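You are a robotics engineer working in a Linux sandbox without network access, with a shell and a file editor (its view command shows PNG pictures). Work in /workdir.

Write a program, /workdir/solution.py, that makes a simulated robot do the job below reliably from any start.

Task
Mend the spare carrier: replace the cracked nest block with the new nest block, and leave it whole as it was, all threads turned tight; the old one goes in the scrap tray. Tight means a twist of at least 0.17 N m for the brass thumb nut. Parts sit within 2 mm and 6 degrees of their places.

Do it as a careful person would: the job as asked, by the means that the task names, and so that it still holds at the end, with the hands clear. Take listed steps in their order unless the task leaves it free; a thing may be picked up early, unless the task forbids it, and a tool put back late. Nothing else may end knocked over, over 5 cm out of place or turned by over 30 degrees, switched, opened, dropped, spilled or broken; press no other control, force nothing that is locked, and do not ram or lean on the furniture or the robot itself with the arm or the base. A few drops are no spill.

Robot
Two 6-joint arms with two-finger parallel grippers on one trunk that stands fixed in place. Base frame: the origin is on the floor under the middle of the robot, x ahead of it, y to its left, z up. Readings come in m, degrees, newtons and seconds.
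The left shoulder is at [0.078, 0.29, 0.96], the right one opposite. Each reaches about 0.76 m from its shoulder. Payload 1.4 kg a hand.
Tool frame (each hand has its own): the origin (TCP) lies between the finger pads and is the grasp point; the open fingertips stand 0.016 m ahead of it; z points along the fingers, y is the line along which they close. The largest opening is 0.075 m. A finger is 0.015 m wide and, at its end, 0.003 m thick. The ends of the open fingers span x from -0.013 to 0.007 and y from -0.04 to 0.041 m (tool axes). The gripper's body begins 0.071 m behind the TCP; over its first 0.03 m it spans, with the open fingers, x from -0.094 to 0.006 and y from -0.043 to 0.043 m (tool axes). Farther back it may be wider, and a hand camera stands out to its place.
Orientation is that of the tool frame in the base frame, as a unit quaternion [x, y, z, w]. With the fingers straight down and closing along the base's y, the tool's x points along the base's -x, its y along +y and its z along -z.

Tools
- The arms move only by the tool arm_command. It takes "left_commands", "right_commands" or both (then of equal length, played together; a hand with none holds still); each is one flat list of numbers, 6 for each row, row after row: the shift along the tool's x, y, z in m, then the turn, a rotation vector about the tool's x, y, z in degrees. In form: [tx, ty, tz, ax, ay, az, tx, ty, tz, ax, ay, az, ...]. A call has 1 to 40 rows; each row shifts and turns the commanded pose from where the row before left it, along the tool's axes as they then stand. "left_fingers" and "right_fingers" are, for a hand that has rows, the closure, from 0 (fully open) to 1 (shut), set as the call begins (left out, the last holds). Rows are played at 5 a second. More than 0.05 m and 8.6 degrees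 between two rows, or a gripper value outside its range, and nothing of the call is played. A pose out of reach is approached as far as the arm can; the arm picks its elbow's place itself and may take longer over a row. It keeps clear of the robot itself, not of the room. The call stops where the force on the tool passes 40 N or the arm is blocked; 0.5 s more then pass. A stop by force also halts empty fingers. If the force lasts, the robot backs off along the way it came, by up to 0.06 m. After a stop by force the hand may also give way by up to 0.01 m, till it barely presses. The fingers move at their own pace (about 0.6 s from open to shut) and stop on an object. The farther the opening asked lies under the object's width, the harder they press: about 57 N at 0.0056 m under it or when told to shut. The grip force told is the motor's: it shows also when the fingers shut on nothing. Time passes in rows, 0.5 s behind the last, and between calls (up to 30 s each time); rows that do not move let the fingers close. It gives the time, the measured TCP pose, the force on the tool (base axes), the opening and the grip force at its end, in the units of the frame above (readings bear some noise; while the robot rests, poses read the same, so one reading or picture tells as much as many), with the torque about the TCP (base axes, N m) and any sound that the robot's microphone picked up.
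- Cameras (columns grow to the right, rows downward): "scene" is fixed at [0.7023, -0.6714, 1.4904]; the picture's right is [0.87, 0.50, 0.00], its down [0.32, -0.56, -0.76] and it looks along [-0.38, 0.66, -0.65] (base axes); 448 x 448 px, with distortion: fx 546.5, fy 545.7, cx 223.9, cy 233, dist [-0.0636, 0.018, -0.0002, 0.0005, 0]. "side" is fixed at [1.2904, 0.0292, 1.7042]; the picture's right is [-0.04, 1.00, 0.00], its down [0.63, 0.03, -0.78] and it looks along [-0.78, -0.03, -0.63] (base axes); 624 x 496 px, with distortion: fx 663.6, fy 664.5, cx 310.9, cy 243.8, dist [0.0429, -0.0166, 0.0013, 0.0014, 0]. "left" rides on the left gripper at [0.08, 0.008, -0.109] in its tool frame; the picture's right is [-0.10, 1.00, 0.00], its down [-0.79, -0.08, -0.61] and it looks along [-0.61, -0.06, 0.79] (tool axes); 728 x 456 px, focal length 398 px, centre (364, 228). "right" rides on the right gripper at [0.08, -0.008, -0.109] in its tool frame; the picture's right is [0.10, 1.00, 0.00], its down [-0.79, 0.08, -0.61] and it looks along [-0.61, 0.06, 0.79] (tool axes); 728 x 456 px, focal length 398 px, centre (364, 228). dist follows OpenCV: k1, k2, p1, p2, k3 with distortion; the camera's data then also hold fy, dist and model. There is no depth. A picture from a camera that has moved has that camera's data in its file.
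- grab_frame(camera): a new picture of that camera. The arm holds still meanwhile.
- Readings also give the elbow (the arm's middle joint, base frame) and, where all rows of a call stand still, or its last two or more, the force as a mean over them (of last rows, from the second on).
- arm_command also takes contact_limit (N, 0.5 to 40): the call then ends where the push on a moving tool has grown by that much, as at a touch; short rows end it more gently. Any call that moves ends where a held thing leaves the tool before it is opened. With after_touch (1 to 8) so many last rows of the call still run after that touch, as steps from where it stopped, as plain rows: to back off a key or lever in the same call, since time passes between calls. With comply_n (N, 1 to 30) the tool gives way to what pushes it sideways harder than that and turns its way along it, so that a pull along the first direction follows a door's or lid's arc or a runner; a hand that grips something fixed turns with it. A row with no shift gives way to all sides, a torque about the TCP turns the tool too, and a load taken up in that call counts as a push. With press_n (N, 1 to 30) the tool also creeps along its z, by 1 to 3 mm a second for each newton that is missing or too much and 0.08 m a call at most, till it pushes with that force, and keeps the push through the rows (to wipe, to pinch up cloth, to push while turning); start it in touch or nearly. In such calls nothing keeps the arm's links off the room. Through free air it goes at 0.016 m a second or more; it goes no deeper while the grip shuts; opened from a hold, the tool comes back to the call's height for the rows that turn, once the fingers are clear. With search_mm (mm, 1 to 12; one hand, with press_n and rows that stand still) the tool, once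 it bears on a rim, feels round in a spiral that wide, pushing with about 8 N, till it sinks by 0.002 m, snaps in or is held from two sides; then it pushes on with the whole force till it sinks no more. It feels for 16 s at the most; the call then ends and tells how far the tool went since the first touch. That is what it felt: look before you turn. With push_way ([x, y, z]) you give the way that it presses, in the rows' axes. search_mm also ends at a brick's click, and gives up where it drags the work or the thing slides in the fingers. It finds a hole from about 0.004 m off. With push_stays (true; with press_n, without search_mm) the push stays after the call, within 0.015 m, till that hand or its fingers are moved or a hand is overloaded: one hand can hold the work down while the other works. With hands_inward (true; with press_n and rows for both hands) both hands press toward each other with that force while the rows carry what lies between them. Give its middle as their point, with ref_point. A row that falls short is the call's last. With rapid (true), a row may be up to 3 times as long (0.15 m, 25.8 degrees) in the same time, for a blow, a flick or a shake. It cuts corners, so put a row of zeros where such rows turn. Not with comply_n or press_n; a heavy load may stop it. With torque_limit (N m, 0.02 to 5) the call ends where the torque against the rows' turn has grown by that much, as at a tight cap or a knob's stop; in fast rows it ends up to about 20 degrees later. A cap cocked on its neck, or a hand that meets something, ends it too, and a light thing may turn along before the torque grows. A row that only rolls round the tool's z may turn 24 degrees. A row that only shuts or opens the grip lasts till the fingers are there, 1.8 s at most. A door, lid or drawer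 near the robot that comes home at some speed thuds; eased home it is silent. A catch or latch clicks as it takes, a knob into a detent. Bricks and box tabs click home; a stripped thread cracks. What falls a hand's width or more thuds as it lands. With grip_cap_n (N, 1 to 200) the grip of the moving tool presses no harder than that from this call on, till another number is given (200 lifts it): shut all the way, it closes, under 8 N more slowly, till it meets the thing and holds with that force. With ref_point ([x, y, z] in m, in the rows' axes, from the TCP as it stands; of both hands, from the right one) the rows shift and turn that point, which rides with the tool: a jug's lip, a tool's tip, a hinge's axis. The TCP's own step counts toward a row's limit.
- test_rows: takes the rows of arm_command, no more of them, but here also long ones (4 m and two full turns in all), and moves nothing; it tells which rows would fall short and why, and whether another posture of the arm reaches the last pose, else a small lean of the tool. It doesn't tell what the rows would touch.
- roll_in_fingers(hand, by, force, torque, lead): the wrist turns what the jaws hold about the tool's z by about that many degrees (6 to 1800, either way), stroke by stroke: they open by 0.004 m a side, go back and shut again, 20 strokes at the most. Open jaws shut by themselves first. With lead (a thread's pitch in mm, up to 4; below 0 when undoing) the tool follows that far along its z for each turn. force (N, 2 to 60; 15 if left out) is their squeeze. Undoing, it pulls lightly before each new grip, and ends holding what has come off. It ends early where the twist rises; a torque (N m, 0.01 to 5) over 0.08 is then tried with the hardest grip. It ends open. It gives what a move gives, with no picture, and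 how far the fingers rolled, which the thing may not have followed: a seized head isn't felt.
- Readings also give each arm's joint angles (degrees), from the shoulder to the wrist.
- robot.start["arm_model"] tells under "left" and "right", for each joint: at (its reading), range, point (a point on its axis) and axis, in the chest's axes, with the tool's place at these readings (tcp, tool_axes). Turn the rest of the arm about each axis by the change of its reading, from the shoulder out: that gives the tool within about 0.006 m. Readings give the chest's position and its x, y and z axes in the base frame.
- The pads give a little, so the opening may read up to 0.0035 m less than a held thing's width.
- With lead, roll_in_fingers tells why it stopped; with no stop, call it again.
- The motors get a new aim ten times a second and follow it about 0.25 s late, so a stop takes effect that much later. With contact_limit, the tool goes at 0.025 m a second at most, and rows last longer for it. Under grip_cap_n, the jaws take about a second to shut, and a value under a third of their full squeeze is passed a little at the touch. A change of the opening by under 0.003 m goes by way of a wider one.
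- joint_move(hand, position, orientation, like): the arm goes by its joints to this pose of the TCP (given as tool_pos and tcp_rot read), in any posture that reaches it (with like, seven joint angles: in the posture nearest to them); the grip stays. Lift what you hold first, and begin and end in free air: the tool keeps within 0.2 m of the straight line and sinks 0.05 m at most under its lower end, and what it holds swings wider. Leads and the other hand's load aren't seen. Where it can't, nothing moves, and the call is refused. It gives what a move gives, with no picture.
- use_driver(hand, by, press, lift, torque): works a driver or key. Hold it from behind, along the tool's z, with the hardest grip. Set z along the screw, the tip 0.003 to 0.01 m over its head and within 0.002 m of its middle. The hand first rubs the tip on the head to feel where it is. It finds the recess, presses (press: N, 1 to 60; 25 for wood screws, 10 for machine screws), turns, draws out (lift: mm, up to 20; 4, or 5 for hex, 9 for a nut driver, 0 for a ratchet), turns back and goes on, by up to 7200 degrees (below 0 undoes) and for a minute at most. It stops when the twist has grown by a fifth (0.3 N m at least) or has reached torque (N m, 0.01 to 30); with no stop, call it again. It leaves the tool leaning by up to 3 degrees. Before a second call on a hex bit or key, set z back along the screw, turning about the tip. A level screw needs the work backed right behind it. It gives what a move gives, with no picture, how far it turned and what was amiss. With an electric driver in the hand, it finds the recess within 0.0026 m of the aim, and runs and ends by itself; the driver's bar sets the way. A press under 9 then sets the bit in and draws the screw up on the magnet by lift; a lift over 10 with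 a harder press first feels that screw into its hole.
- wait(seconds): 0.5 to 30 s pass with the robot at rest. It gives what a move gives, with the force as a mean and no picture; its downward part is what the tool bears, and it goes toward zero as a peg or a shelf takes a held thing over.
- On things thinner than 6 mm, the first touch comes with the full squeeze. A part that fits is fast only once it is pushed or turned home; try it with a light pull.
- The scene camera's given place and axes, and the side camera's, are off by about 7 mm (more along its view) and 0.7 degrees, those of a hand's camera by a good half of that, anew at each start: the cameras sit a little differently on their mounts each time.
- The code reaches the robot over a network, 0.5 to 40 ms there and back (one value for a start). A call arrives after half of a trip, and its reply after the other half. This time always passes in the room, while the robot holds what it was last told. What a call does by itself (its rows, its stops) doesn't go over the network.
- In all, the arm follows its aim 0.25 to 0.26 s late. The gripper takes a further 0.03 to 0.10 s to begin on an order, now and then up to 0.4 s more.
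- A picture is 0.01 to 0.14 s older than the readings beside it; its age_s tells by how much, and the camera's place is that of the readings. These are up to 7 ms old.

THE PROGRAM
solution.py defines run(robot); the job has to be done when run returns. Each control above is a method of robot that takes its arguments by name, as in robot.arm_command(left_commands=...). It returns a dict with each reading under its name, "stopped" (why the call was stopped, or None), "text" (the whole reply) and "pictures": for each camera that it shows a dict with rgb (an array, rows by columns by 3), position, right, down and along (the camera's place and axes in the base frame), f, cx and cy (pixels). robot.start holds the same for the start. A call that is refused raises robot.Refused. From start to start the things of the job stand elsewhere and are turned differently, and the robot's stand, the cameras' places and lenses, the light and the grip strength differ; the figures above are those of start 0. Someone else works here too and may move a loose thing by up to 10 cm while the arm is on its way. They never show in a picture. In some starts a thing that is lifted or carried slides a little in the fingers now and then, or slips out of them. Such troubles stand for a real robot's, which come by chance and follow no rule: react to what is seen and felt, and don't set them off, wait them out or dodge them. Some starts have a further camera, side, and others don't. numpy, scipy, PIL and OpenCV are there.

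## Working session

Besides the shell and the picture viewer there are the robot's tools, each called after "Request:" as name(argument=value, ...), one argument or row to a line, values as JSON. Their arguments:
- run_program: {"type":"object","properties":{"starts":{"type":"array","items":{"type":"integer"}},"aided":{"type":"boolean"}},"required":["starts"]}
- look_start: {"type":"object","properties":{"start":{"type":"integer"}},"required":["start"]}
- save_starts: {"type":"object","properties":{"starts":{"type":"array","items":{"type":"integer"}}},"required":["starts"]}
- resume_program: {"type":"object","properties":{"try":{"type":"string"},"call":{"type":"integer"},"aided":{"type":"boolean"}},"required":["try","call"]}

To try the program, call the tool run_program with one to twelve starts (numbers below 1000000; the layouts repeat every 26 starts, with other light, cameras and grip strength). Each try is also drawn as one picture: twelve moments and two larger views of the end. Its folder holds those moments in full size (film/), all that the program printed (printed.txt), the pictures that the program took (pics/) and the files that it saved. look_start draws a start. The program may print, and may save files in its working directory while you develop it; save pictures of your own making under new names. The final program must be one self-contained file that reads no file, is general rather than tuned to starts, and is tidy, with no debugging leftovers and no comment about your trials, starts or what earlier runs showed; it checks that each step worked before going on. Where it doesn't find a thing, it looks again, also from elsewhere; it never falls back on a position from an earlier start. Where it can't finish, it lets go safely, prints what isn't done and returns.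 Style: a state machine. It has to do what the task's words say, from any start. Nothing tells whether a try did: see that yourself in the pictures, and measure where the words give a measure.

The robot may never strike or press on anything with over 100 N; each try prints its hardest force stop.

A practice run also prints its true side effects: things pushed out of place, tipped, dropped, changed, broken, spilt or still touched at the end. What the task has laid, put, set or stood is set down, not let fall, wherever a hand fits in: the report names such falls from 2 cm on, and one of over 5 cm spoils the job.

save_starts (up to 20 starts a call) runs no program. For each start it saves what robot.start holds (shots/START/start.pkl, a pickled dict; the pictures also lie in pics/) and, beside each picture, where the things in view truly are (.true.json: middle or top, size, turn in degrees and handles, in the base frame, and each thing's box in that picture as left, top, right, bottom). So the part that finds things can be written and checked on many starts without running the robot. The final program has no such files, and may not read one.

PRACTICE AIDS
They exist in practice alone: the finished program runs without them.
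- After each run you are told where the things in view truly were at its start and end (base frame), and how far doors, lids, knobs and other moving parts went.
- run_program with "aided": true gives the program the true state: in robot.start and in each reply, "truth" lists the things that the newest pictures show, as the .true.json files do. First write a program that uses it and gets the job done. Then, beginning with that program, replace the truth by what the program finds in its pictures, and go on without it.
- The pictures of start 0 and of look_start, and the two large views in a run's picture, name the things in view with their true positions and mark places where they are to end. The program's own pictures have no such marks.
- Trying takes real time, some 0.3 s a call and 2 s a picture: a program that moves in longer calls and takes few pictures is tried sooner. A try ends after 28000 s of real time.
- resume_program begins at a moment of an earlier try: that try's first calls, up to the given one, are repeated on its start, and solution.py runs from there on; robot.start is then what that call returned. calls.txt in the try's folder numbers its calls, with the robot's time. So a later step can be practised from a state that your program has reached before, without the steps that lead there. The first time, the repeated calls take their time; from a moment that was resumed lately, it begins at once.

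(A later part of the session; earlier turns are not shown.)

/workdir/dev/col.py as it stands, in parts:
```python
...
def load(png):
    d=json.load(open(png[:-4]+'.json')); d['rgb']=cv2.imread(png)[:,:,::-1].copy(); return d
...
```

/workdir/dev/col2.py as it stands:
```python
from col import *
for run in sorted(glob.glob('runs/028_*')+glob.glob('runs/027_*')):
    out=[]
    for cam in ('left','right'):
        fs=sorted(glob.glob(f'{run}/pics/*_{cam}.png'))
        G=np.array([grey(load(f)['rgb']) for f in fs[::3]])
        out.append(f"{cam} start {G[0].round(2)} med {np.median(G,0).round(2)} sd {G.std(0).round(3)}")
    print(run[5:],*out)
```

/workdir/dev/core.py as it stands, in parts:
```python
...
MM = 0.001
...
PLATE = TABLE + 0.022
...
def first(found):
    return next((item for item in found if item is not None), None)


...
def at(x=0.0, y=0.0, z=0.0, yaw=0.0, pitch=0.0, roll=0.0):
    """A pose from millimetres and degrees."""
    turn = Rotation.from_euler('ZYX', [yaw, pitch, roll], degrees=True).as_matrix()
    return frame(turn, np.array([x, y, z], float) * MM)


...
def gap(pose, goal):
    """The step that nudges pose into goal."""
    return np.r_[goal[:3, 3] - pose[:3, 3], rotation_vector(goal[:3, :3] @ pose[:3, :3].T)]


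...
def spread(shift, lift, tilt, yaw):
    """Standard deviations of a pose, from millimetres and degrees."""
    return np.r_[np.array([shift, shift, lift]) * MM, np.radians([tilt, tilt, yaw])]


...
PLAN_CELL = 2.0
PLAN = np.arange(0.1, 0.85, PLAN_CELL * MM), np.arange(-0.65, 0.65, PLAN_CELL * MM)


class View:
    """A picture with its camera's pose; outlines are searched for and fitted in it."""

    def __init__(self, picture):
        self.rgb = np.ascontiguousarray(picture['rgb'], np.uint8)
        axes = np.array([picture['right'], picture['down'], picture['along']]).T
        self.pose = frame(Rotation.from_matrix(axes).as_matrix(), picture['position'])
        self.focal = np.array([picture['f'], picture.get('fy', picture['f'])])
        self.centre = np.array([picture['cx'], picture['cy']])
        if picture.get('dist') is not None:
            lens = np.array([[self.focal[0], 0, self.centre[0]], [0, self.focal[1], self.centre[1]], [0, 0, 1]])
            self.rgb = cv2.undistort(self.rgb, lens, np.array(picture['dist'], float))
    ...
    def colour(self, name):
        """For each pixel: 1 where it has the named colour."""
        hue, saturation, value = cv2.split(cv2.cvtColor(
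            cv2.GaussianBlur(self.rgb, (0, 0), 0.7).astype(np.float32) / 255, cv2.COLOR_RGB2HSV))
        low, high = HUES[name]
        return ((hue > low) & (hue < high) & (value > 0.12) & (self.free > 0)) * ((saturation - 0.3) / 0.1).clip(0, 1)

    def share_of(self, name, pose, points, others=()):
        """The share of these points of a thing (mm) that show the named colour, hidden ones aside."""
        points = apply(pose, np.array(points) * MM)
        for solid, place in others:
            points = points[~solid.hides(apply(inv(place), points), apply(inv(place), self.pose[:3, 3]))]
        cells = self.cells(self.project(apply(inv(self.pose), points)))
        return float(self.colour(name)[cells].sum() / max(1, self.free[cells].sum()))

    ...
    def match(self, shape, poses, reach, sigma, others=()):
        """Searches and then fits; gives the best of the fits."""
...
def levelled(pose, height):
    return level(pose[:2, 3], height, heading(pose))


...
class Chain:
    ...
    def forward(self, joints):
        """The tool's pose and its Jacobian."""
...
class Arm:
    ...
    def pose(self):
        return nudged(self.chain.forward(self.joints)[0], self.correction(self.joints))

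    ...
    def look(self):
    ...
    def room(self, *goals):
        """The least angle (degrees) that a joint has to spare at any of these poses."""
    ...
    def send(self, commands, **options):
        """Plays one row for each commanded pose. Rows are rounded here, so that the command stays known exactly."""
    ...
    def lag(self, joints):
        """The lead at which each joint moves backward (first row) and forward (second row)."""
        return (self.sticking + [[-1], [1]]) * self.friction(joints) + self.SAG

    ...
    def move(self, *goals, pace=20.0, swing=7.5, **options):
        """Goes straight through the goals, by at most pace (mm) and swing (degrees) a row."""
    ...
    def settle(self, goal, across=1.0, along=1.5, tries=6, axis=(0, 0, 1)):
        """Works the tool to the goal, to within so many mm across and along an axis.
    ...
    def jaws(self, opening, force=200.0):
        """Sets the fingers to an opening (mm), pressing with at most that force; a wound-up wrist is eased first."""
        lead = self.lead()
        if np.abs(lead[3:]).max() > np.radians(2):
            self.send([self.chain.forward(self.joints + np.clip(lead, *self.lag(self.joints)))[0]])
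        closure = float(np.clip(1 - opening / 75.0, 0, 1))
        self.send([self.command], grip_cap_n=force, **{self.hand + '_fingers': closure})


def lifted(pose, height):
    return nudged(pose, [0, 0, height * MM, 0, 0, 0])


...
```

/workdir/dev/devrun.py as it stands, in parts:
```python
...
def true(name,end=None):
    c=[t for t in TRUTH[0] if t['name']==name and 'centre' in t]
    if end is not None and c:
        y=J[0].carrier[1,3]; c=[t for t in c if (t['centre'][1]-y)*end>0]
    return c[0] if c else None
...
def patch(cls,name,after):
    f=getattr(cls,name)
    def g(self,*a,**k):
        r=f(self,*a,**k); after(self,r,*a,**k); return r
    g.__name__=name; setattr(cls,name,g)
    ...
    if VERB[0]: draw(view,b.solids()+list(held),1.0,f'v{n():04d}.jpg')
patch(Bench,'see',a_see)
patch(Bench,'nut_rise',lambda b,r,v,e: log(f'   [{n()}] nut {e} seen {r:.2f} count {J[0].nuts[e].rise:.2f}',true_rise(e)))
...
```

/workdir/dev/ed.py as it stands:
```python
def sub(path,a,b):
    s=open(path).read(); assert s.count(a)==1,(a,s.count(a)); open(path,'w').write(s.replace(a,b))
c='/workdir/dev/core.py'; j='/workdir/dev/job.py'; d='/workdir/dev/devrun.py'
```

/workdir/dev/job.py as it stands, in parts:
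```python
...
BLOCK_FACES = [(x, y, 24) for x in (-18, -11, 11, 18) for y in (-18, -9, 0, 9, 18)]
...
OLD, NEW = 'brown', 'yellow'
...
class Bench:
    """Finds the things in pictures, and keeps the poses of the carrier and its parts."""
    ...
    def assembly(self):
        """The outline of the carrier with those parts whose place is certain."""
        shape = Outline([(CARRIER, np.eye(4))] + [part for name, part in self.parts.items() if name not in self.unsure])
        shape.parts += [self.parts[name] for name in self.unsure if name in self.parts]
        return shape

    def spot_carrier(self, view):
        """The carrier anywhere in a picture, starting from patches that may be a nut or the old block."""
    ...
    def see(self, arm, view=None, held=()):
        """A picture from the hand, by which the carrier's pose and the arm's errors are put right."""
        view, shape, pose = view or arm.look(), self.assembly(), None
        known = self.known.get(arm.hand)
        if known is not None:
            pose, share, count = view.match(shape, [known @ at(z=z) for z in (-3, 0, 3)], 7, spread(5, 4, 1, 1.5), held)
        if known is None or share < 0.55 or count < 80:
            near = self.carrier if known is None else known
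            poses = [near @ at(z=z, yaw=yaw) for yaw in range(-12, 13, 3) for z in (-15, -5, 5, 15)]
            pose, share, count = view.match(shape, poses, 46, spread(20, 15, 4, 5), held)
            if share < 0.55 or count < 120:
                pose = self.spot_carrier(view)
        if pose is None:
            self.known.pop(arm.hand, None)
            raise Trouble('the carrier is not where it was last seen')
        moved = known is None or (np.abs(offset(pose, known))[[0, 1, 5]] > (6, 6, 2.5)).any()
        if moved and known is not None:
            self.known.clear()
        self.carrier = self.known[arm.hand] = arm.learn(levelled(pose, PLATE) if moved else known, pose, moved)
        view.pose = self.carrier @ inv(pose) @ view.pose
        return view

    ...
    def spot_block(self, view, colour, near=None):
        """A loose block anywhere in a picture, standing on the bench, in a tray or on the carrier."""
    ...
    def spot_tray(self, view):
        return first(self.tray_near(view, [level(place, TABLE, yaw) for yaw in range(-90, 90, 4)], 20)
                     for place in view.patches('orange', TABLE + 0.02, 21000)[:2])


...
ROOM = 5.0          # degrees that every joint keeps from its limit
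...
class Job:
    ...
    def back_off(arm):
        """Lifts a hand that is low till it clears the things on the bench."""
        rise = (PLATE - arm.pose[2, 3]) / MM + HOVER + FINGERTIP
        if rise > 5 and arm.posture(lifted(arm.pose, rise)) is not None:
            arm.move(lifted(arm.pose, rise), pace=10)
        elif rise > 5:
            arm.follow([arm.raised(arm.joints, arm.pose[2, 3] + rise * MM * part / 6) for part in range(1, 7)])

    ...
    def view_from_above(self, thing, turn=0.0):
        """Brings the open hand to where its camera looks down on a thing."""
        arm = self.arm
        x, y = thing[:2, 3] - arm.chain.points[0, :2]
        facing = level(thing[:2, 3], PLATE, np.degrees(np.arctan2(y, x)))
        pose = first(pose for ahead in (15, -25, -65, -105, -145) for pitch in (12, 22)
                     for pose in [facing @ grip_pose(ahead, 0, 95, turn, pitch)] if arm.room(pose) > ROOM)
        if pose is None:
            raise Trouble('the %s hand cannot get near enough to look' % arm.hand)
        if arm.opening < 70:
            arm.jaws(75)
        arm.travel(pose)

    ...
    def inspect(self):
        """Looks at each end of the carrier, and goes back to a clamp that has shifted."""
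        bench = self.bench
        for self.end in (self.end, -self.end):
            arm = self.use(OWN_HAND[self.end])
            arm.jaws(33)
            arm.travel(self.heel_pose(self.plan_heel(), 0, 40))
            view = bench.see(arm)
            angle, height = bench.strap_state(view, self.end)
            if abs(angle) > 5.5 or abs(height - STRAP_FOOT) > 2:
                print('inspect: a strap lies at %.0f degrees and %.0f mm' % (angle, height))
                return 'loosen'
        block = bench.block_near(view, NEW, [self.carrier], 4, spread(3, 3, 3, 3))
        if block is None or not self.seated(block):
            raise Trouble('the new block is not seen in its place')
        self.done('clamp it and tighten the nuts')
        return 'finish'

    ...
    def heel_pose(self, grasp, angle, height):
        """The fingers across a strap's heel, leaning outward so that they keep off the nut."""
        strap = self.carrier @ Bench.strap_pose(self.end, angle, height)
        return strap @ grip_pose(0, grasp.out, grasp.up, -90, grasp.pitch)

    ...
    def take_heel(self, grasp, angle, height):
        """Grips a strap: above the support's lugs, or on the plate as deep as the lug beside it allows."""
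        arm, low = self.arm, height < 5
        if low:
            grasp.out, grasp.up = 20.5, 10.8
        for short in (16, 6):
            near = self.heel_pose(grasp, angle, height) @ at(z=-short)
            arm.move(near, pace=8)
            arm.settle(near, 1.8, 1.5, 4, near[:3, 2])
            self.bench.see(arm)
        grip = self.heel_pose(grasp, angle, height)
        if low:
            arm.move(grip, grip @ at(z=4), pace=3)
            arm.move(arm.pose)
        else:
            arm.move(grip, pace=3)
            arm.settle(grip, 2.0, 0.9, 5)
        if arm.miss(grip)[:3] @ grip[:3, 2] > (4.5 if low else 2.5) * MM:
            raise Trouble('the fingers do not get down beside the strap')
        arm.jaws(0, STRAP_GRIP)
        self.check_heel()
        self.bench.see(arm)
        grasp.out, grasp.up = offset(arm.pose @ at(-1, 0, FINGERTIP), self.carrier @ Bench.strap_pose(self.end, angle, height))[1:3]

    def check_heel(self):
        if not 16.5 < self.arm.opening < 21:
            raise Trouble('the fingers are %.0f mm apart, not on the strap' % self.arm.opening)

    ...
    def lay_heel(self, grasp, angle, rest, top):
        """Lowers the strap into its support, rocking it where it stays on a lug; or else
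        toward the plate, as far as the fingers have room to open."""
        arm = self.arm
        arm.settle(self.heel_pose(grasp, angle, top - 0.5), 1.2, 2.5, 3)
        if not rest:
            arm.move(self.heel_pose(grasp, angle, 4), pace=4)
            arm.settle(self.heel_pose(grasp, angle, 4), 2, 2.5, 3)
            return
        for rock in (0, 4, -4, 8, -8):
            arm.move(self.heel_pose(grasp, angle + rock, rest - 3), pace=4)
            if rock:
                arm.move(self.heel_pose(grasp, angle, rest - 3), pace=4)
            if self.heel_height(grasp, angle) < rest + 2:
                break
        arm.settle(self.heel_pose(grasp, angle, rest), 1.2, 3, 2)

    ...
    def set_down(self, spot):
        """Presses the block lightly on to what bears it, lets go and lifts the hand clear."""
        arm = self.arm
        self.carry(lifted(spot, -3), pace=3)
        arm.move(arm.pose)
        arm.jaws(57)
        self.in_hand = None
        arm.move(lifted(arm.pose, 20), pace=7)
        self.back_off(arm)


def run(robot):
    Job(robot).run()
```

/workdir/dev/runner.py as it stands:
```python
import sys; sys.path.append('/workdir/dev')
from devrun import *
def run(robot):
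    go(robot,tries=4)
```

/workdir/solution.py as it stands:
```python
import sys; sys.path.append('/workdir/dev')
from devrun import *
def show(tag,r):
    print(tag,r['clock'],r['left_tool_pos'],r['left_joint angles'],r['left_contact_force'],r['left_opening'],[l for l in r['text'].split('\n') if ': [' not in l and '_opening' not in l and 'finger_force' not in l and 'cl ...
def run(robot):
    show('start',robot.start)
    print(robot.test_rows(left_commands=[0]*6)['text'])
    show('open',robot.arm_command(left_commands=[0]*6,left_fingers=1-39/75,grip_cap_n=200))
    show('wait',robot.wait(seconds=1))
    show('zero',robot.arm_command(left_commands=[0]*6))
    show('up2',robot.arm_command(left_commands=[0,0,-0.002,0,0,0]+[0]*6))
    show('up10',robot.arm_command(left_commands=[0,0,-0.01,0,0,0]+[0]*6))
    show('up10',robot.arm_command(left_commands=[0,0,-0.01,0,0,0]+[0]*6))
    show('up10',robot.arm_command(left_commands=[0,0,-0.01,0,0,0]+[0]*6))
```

View /workdir/dev/m.png

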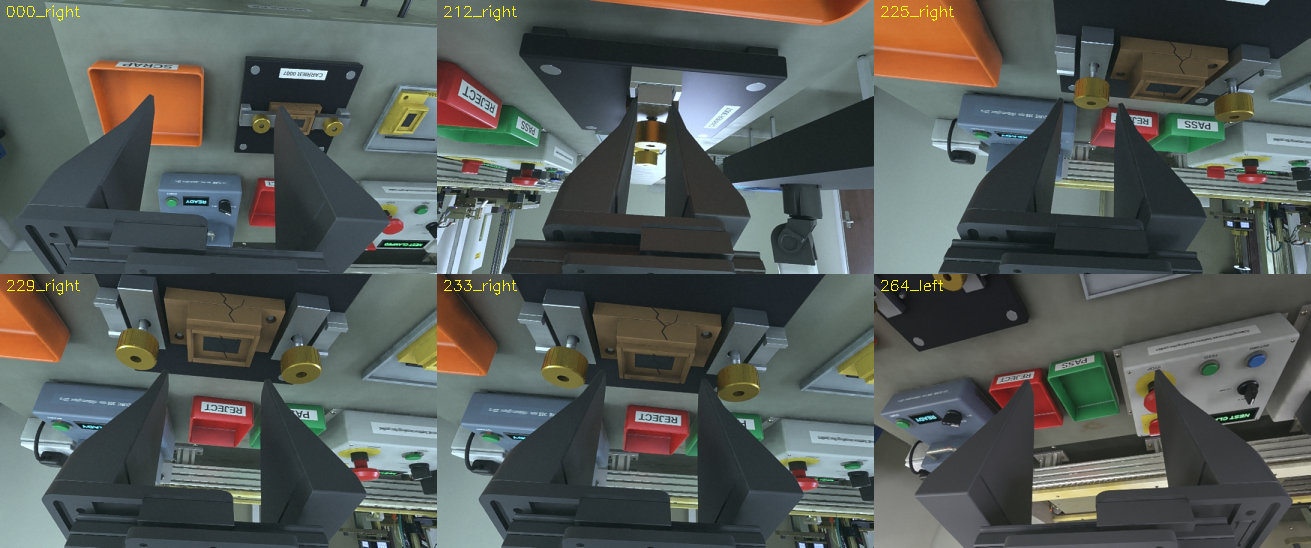

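```bash
cd /workdir && python3 dev/col2.py
```

```text
027_start2 left start [1.02 1.06 0.91] med [1.01 1.04 0.94] sd [0.007 0.007 0.015] right start [1.01 1.08 0.91] med [1.01 1.05 0.94] sd [0.002 0.011 0.011]
027_start22 left start [1.03 1.05 0.92] med [1.02 1.04 0.93] sd [0.006 0.006 0.014] right start [1.05 1.06 0.88] med [1.05 1.03 0.91] sd [0.004 0.01  0.011]
027_start24 left start [1.08 1.04 0.87] med [1.07 1.03 0.91] sd [0.009 0.008 0.018] right start [1.07 1.04 0.88] med [1.07 1.03 0.9 ] sd [0.003 0.005 0.009]
027_start25 left start [1.07 1.04 0.89] med [1.07 1.03 0.89] sd [0.003 0.005 0.007] right start [1.07 1.04 0.88] med [1.07 1.03 0.9 ] sd [0.01  0.004 0.015]
027_start5 left start [1.02 1.04 0.93] med [1.02 1.03 0.95] sd [0.003 0.005 0.01 ] right start [1.05 1.04 0.9 ] med [1.04 1.04 0.92] sd [0.004 0.005 0.011]
027_start9 left start [1.05 1.03 0.92] med [1.04 1.02 0.94] sd [0.004 0.005 0.01 ] right start [1.02 1.05 0.93] med [1.02 1.02 0.95] sd [0.008 0.008 0.016]
028_start104 left start [1.04 1.03 0.93] med [1.03 1.02 0.95] sd [0.008 0.005 0.017] right start [1.01 1.05 0.94] med [1.01 1.03 0.95] sd [0.004 0.007 0.009]
028_start105 left start [1.01 1.02 0.96] med [1.01 1.01 0.97] sd [0.003 0.004 0.008] right start [0.91 1.05 1.03] med [0.91 1.05 1.04] sd [0.004 0.004 0.008]
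028_start107 left start [1.08 1.04 0.88] med [1.08 1.02 0.9 ] sd [0.008 0.006 0.015] right start [1.04 1.05 0.9 ] med [1.04 1.04 0.92] sd [0.006 0.004 0.013]
028_start108 left start [1.02 1.05 0.93] med [1.01 1.04 0.95] sd [0.004 0.006 0.011] right start [1.05 1.06 0.89] med [1.05 1.04 0.91] sd [0.003 0.007 0.01 ]
028_start110 left start [1.05 1.04 0.91] med [1.04 1.02 0.93] sd [0.009 0.006 0.018] right start [1.06 1.04 0.89] med [1.06 1.02 0.91] sd [0.003 0.007 0.008]
028_start111 left start [1.07 1.06 0.86] med [1.07 1.05 0.88] sd [0.005 0.007 0.01 ] right start [1.06 1.07 0.86] med [1.06 1.05 0.89] sd [0.005 0.006 0.011]
028_start112 left start [1.09 1.04 0.87] med [1.08 1.03 0.89] sd [0.003 0.005 0.008] right start [1.12 1.   0.88] med [1.12 1.   0.87] sd [0.014 0.005 0.026]
028_start114 left start [1.07 1.04 0.89] med [1.07 1.03 0.9 ] sd [0.006 0.005 0.011] right start [1.03 1.04 0.92] med [1.02 1.03 0.94] sd [0.007 0.005 0.012]
028_start115 left start [1.09 1.03 0.88] med [1.08 1.01 0.91] sd [0.006 0.005 0.013] right start [1.07 1.04 0.9 ] med [1.06 1.02 0.91] sd [0.009 0.005 0.014]
028_start116 left start [1.1  1.04 0.86] med [1.09 1.03 0.87] sd [0.004 0.004 0.009] right start [1.1  1.05 0.85] med [1.09 1.03 0.87] sd [0.006 0.004 0.012]
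028_start117 left start [1.06 1.05 0.89] med [1.06 1.04 0.9 ] sd [0.005 0.006 0.01 ] right start [1.02 1.06 0.9 ] med [1.01 1.05 0.93] sd [0.007 0.006 0.013]
028_start118 left start [1.08 1.05 0.87] med [1.08 1.04 0.88] sd [0.008 0.004 0.013] right start [1.11 1.05 0.83] med [1.11 1.04 0.85] sd [0.004 0.005 0.01 ]
```

```bash
cd /workdir/dev && cp core.py core_v4.py && cp job.py job_v4.py && cat > /tmp/e.py <<'EOF'
import sys; sys.path.append('/workdir/dev')
from ed import *
sub(c,'''PLAN = np.arange(0.1, 0.85, PLAN_CELL * MM), np.arange(-0.65, 0.65, PLAN_CELL * MM)
''','''PLAN = np.arange(0.1, 0.85, PLAN_CELL * MM), np.arange(-0.65, 0.65, PLAN_CELL * MM)
BENCH_TINT = np.array([1.05, 1.035, 0.915])


def balanced(rgb):
    """A picture without its camera's colour cast: its greys are given the tint of the bench."""
    pixels = rgb[::4, ::4].reshape(-1, 3).astype(float)
    pixels = pixels[(pixels.max(1) > 60) & (pixels.max(1) < 245)]
    tints, tint = pixels / pixels.mean(1, keepdims=True), BENCH_TINT
    for within in (0.25, 0.12):
        greys = tints[np.abs(tints - tint).max(1) < within]
        tint = np.median(greys, axis=0) if len(greys) > 100 else tint
    return (rgb * (BENCH_TINT / tint / 255)).astype(np.float32)
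''')
sub(c,'''        hue, saturation, value = cv2.split(cv2.cvtColor(
            cv2.GaussianBlur(self.rgb, (0, 0), 0.7).astype(np.float32) / 255, cv2.COLOR_RGB2HSV))
''','''        hue, saturation, value = cv2.split(cv2.cvtColor(cv2.GaussianBlur(balanced(self.rgb), (0, 0), 0.7), cv2.COLOR_RGB2HSV))
''')
sub(c,"((saturation - 0.3) / 0.1).clip(0, 1)","((saturation - 0.27) / 0.1).clip(0, 1)")
EOF
python3 /tmp/e.py
cat > /workdir/dev/spot.py <<'EOF'
from col import *
from multiprocessing import Pool
import time
def one(s):
    st=pickle.load(open(f'shots/{s}/start.pkl','rb')); out=[]
    for cam,p in st['pictures'].items():
        if cam in('left','right'): continue
        v=View(p); T=json.load(open(f'shots/{s}/pics/000_{cam}.true.json'))['things']
        b=Bench(SimpleNamespace(start=st))
        def err(pose,name):
            t=[t for t in T if t['name']==name and 'centre' in t]
            if pose is None: return 'NONE' if t else 'notinview'
            if not t: return 'FALSE'
            e=np.linalg.norm(pose[:2,3]-t[0]['centre'][:2])*1e3
            return f'{e:.0f}'+('!!' if e>35 else '')
        C=b.spot_carrier(v); o=f'{s} {cam} C '+err(C,'spare carrier')
        if C is not None:
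            b.carrier=levelled(C,PLATE)
            o+=' T '+err(b.spot_tray(v),'scrap tray')
            n=b.spot_block(v,NEW); o+=' N '+err(n,'new nest block')
            if n is not None: o+=f' {v.share_of(NEW,n,BLOCK_FACES):.2f}'
            o+=f' old {v.share_of(OLD,C,BLOCK_FACES):.2f}'
        out.append(o)
    return ' | '.join(out)
if __name__=='__main__':
    a,b=map(int,sys.argv[1:3])
    with Pool(8) as P:
        for o in P.imap(one,range(a,b)): print(o,flush=True)
EOF
cd /workdir && nproc && time OMP_NUM_THREADS=1 OPENBLAS_NUM_THREADS=1 python3 dev/spot.py 0 40
```

```text
2
0 scene C 15 T 14 N 14 1.00 old 1.00 | 0 side C 13 T 9 N 16 1.00 old 0.96
1 scene C 9 T 9 N 13 1.00 old 0.98 | 1 side C 8 T 7 N 8 1.00 old 1.00
2 scene C 14 T 12 N 16 1.00 old 0.99 | 2 side C 6 T 4 N 2 0.93 old 0.96
3 scene C 8 T 9 N 9 1.00 old 0.97 | 3 side C 6 T 2 N 4 1.00 old 1.00
4 scene C 19 T 23 N 20 1.00 old 1.00 | 4 side C 3 T 5 N 15 0.99 old 1.00
5 scene C 11 T 13 N 10 1.00 old 1.00 | 5 side C 4 T 12 N 2 1.00 old 1.00
6 scene C 18 T 19 N 18 1.00 old 1.00 | 6 side C 7 T 9 N 8 1.00 old 1.00
7 scene C 23 T 25 N 32 1.00 old 0.96 | 7 side C 6 T 9 N 6 1.00 old 0.98
8 scene C 1 T 19 N 3 1.00 old 0.96 | 8 side C 3 T 1 N 21 1.00 old 1.00
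9 scene C 11 T 8 N 8 1.00 old 1.00 | 9 side C 2 T 2 N 12 1.00 old 0.96
10 scene C 4 T 7 N 18 1.00 old 0.98 | 10 side C 8 T 12 N 9 1.00 old 0.96
11 scene C 1 T 2 N 15 1.00 old 1.00 | 11 side C 7 T 14 N 7 1.00 old 1.00
12 scene C 5 T 9 N 7 1.00 old 0.99 | 12 side C 10 T 10 N 10 1.00 old 1.00
13 scene C 12 T 16 N 11 1.00 old 0.95 | 13 side C 9 T 10 N 7 1.00 old 1.00
14 scene C 14 T 25 N 18 1.00 old 1.00 | 14 side C 3 T 4 N 9 1.00 old 1.00
15 scene C 7 T 4 N 9 1.00 old 0.95 | 15 side C 6 T 9 N 7 1.00 old 0.99
16 scene C 26 T 33 N 28 1.00 old 0.99 | 16 side C 5 T 16 N 4 1.00 old 1.00
17 scene C 20 T 22 N 38!! 1.00 old 1.00 | 17 side C 1 T 3 N 3 1.00 old 1.00
18 scene C 9 T 14 N 7 1.00 old 1.00 | 18 side C 4 T 6 N 5 1.00 old 1.00
19 scene C 13 T 15 N 9 1.00 old 1.00 | 19 side C 4 T 5 N 9 1.00 old 1.00
20 scene C 12 T 12 N 17 1.00 old 0.97 | 20 side C 4 T 14 N 7 1.00 old 0.96
21 scene C 11 T 7 N 11 0.98 old 0.98 | 21 side C 4 T 5 N 6 1.00 old 0.98
22 scene C 6 T 9 N 5 1.00 old 0.95 | 22 side C 9 T 11 N 17 1.00 old 1.00
23 scene C 9 T 10 N 17 0.66 old 0.93 | 23 side C 12 T 21 N 14 1.00 old 1.00
24 scene C 22 T 22 N 22 1.00 old 1.00 | 24 side C 16 T 32 N 37!! 1.00 old 1.00
25 scene C 7 T 6 N 4 1.00 old 1.00 | 25 side C 7 T 11 N 6 1.00 old 1.00
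26 scene C 5 T 10 N 4 1.00 old 0.97 | 26 side C 10 T 11 N 15 0.97 old 1.00
27 scene C 10 T 9 N 12 1.00 old 1.00 | 27 side C 8 T 14 N 9 1.00 old 1.00
28 scene C 8 T 7 N 18 1.00 old 1.00 | 28 side C 5 T 11 N 9 1.00 old 1.00
29 scene C 20 T 17 N 13 0.99 old 1.00 | 29 side C 8 T 7 N 10 1.00 old 1.00
30 scene C 15 T 19 N 14 1.00 old 0.97 | 30 side C 7 T 13 N NONE old 1.00
31 scene C 10 T 3 N 11 0.99 old 0.96 | 31 side C 6 T 7 N 6 0.97 old 0.93
32 scene C 9 T 18 N 11 1.00 old 0.97 | 32 side C 6 T 8 N 6 1.00 old 1.00
33 scene C 20 T 21 N 23 1.00 old 0.99 | 33 side C 6 T 5 N 15 1.00 old 1.00
34 scene C 7 T 10 N 10 1.00 old 1.00 | 34 side C 3 T 2 N 3 1.00 old 1.00
35 scene C 9 T 10 N 18 1.00 old 1.00 | 35 side C 7 T 11 N 7 1.00 old 1.00
36 scene C 14 T 11 N 11 0.97 old 0.99 | 36 side C 9 T 9 N 8 1.00 old 1.00
37 scene C 11 T 10 N 11 1.00 old 0.98 | 37 side C 1 T 6 N 4 1.00 old 1.00
38 scene C 7 T 3 N 6 0.99 old 0.89 | 38 side C 13 T 9 N 29 1.00 old 0.99
39 scene C 6 T 7 N 4 1.00 old 1.00 | 39 side C 1 T 8 N 4 1.00 old 1.00
real	1m11.616s
user	2m17.545s
sys	0m2.112s
```

```bash
cd /workdir/dev && cat > /tmp/e.py <<'EOF'
import sys; sys.path.append('/workdir/dev')
from ed import *
sub(c,'''        """Sets the fingers to an opening (mm), pressing with at most that force; a wound-up wrist is eased first."""
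        lead = self.lead()
        if np.abs(lead[3:]).max() > np.radians(2):
            self.send([self.chain.forward(self.joints + np.clip(lead, *self.lag(self.joints)))[0]])
''','''        """Sets the fingers to an opening (mm), pressing with at most that force; a wound-up arm is eased first."""
        if np.linalg.norm(gap(self.read, self.command)[3:]) > np.radians(2.3):
            self.send([self.chain.forward(self.joints + 0.55 * np.clip(self.lead(), *self.lag(self.joints)))[0]])
''')
sub(j,"for ahead in (15, -25, -65, -105, -145)","for ahead in (-55, -85, -25, -115, 5, -150)")
sub(j,'''        arm.move(lifted(arm.pose, 20), pace=7)
        self.back_off(arm)
''','''        arm.move(lifted(arm.pose, 20), pace=7)
        if arm.room(arm.pose @ at(z=-45)) > ROOM:
            arm.move(arm.pose @ at(z=-45))
        self.back_off(arm)
''')
sub(j,'''            arm.move(self.heel_pose(grasp, angle, 4), pace=4)
            arm.settle(self.heel_pose(grasp, angle, 4), 2, 2.5, 3)
''','''            lowest = self.heel_pose(grasp, angle, np.clip(20 - grasp.up, 4, 10))
            arm.move(lowest, pace=4)
            arm.settle(lowest, 2, 2, 3)
''')
sub(j,'''            arm.jaws(33)
            arm.move(self.heel_pose(grasp, goal, rest + 10) @ at(z=-8), self.heel_pose(grasp, goal, 40), pace=8)
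''','''            arm.jaws(33)
            if arm.opening < 29:
                arm.jaws(22)
            arm.move(self.heel_pose(grasp, goal, max(rest, 4) + 10) @ at(z=-8), self.heel_pose(grasp, goal, 40), pace=8)
''')
sub(j,'''        self.check_heel()
        self.bench.see(arm)
        grasp.out''','''        self.check_heel()
        self.bench.glance(arm)
        grasp.out''')
sub(j,'''        moved = known is None or''','''        return self.placed(arm, view, pose)

    def glance(self, arm):
        """The same from a hand that holds part of the carrier, and is so low that it may not make it out."""
        view = arm.look()
        pose, share, count = self.carrier_near(view, self.known[arm.hand])
        return self.placed(arm, view, pose) if share >= 0.55 and count >= 80 else view

    def carrier_near(self, view, known, held=()):
        return view.match(self.assembly(), [known @ at(z=z) for z in (-3, 0, 3)], 7, spread(5, 4, 1, 1.5), held)

    def placed(self, arm, view, pose):
        """Takes note of the carrier's pose in a view, and gives the view with its own pose put right."""
        known = self.known.get(arm.hand)
        moved = known is None or''')
sub(j,'''            pose, share, count = view.match(shape, [known @ at(z=z) for z in (-3, 0, 3)], 7, spread(5, 4, 1, 1.5), held)
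''','''            pose, share, count = self.carrier_near(view, known, held)
''')
sub(d,"patch(Bench,'see',a_see)","patch(Bench,'see',a_see); patch(Bench,'glance',a_see)")
EOF
python3 /tmp/e.py; cd /workdir; grep -n -B6 -A3 '!!' runs/028_start118/log.txt | cut -c1-200 | head -40; cp dev/runner.py solution.py
```

```text
272-   [356] strap -1 [88.7  0.7] TRUE 89 z 0 tilt 0
273-   [357] settle miss [ 0.2 -0.7 -0.   0.1  0.2  0. ] F [0.7 0.2 3. ]
274-   [358] see right C [415.3 107.8] 0.9 tip [-27.6 -54.   24.1] op 33.3 TRUE [0.412, 0.113, 0.828] -88.0 tilt 0
275-   [361] settle miss [-0.4  0.2  0.5  0.3 -0.   0.3] F [-4.2 -5.3 -1.1]
276-   [362] see right C [415.5 107.8] 0.9 tip [-24.1 -53.2  15.2] op 33.3 TRUE [0.412, 0.113, 0.828] -88.0 tilt 0
277-   [365] jaws 0 -> 19.0 tip [-20.8 -51.    9.9] F [-4.2 -4.6  3. ]
278:!! swing_in: the carrier is not where it was last seen
279-   [367] jaws 23.0 -> 23.0 tip [-20.6 -49.9  10.2] F [-3.5 -3.9  2.6]
280-== swing_in end -1 yellow call 368 clock 532 real 867
281-   [371] see right C [414.2 109.4] 1.4 tip [-17.4 -21.2  93.9] op 75.0 TRUE [0.412, 0.113, 0.828] -88.0 tilt 0
--
372-== inspect end -1 yellow call 485 clock 703 real 1118
373-   [489] see right C [413.  108.7] 1.5 tip [ -4.8 -65.3  50.7] op 33.0 TRUE [0.412, 0.112, 0.828] -88.0 tilt 0
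374-   [489] strap -1 [1.8 9.5] TRUE 3 z 10 tilt 0
375-   [494] see left C [421.8 107. ] 1.4 tip [-1.5 66.  48.9] op 33.0 TRUE [0.412, 0.112, 0.828] -88.0 tilt 0
376-   [494] strap 1 [ 0.7 10.2] TRUE -1 z 10 tilt 0
377-   [494] block_near yellow [421.8 106.9 822. ] rel [-0.  -0.1  0.  -0.4  0.1 -0.3] TRUE [0.412, 0.113, 0.836] -88.0 tilt 0
378:!! The carrier is mended.
379-== end call 496 clock 724 real 1138
```

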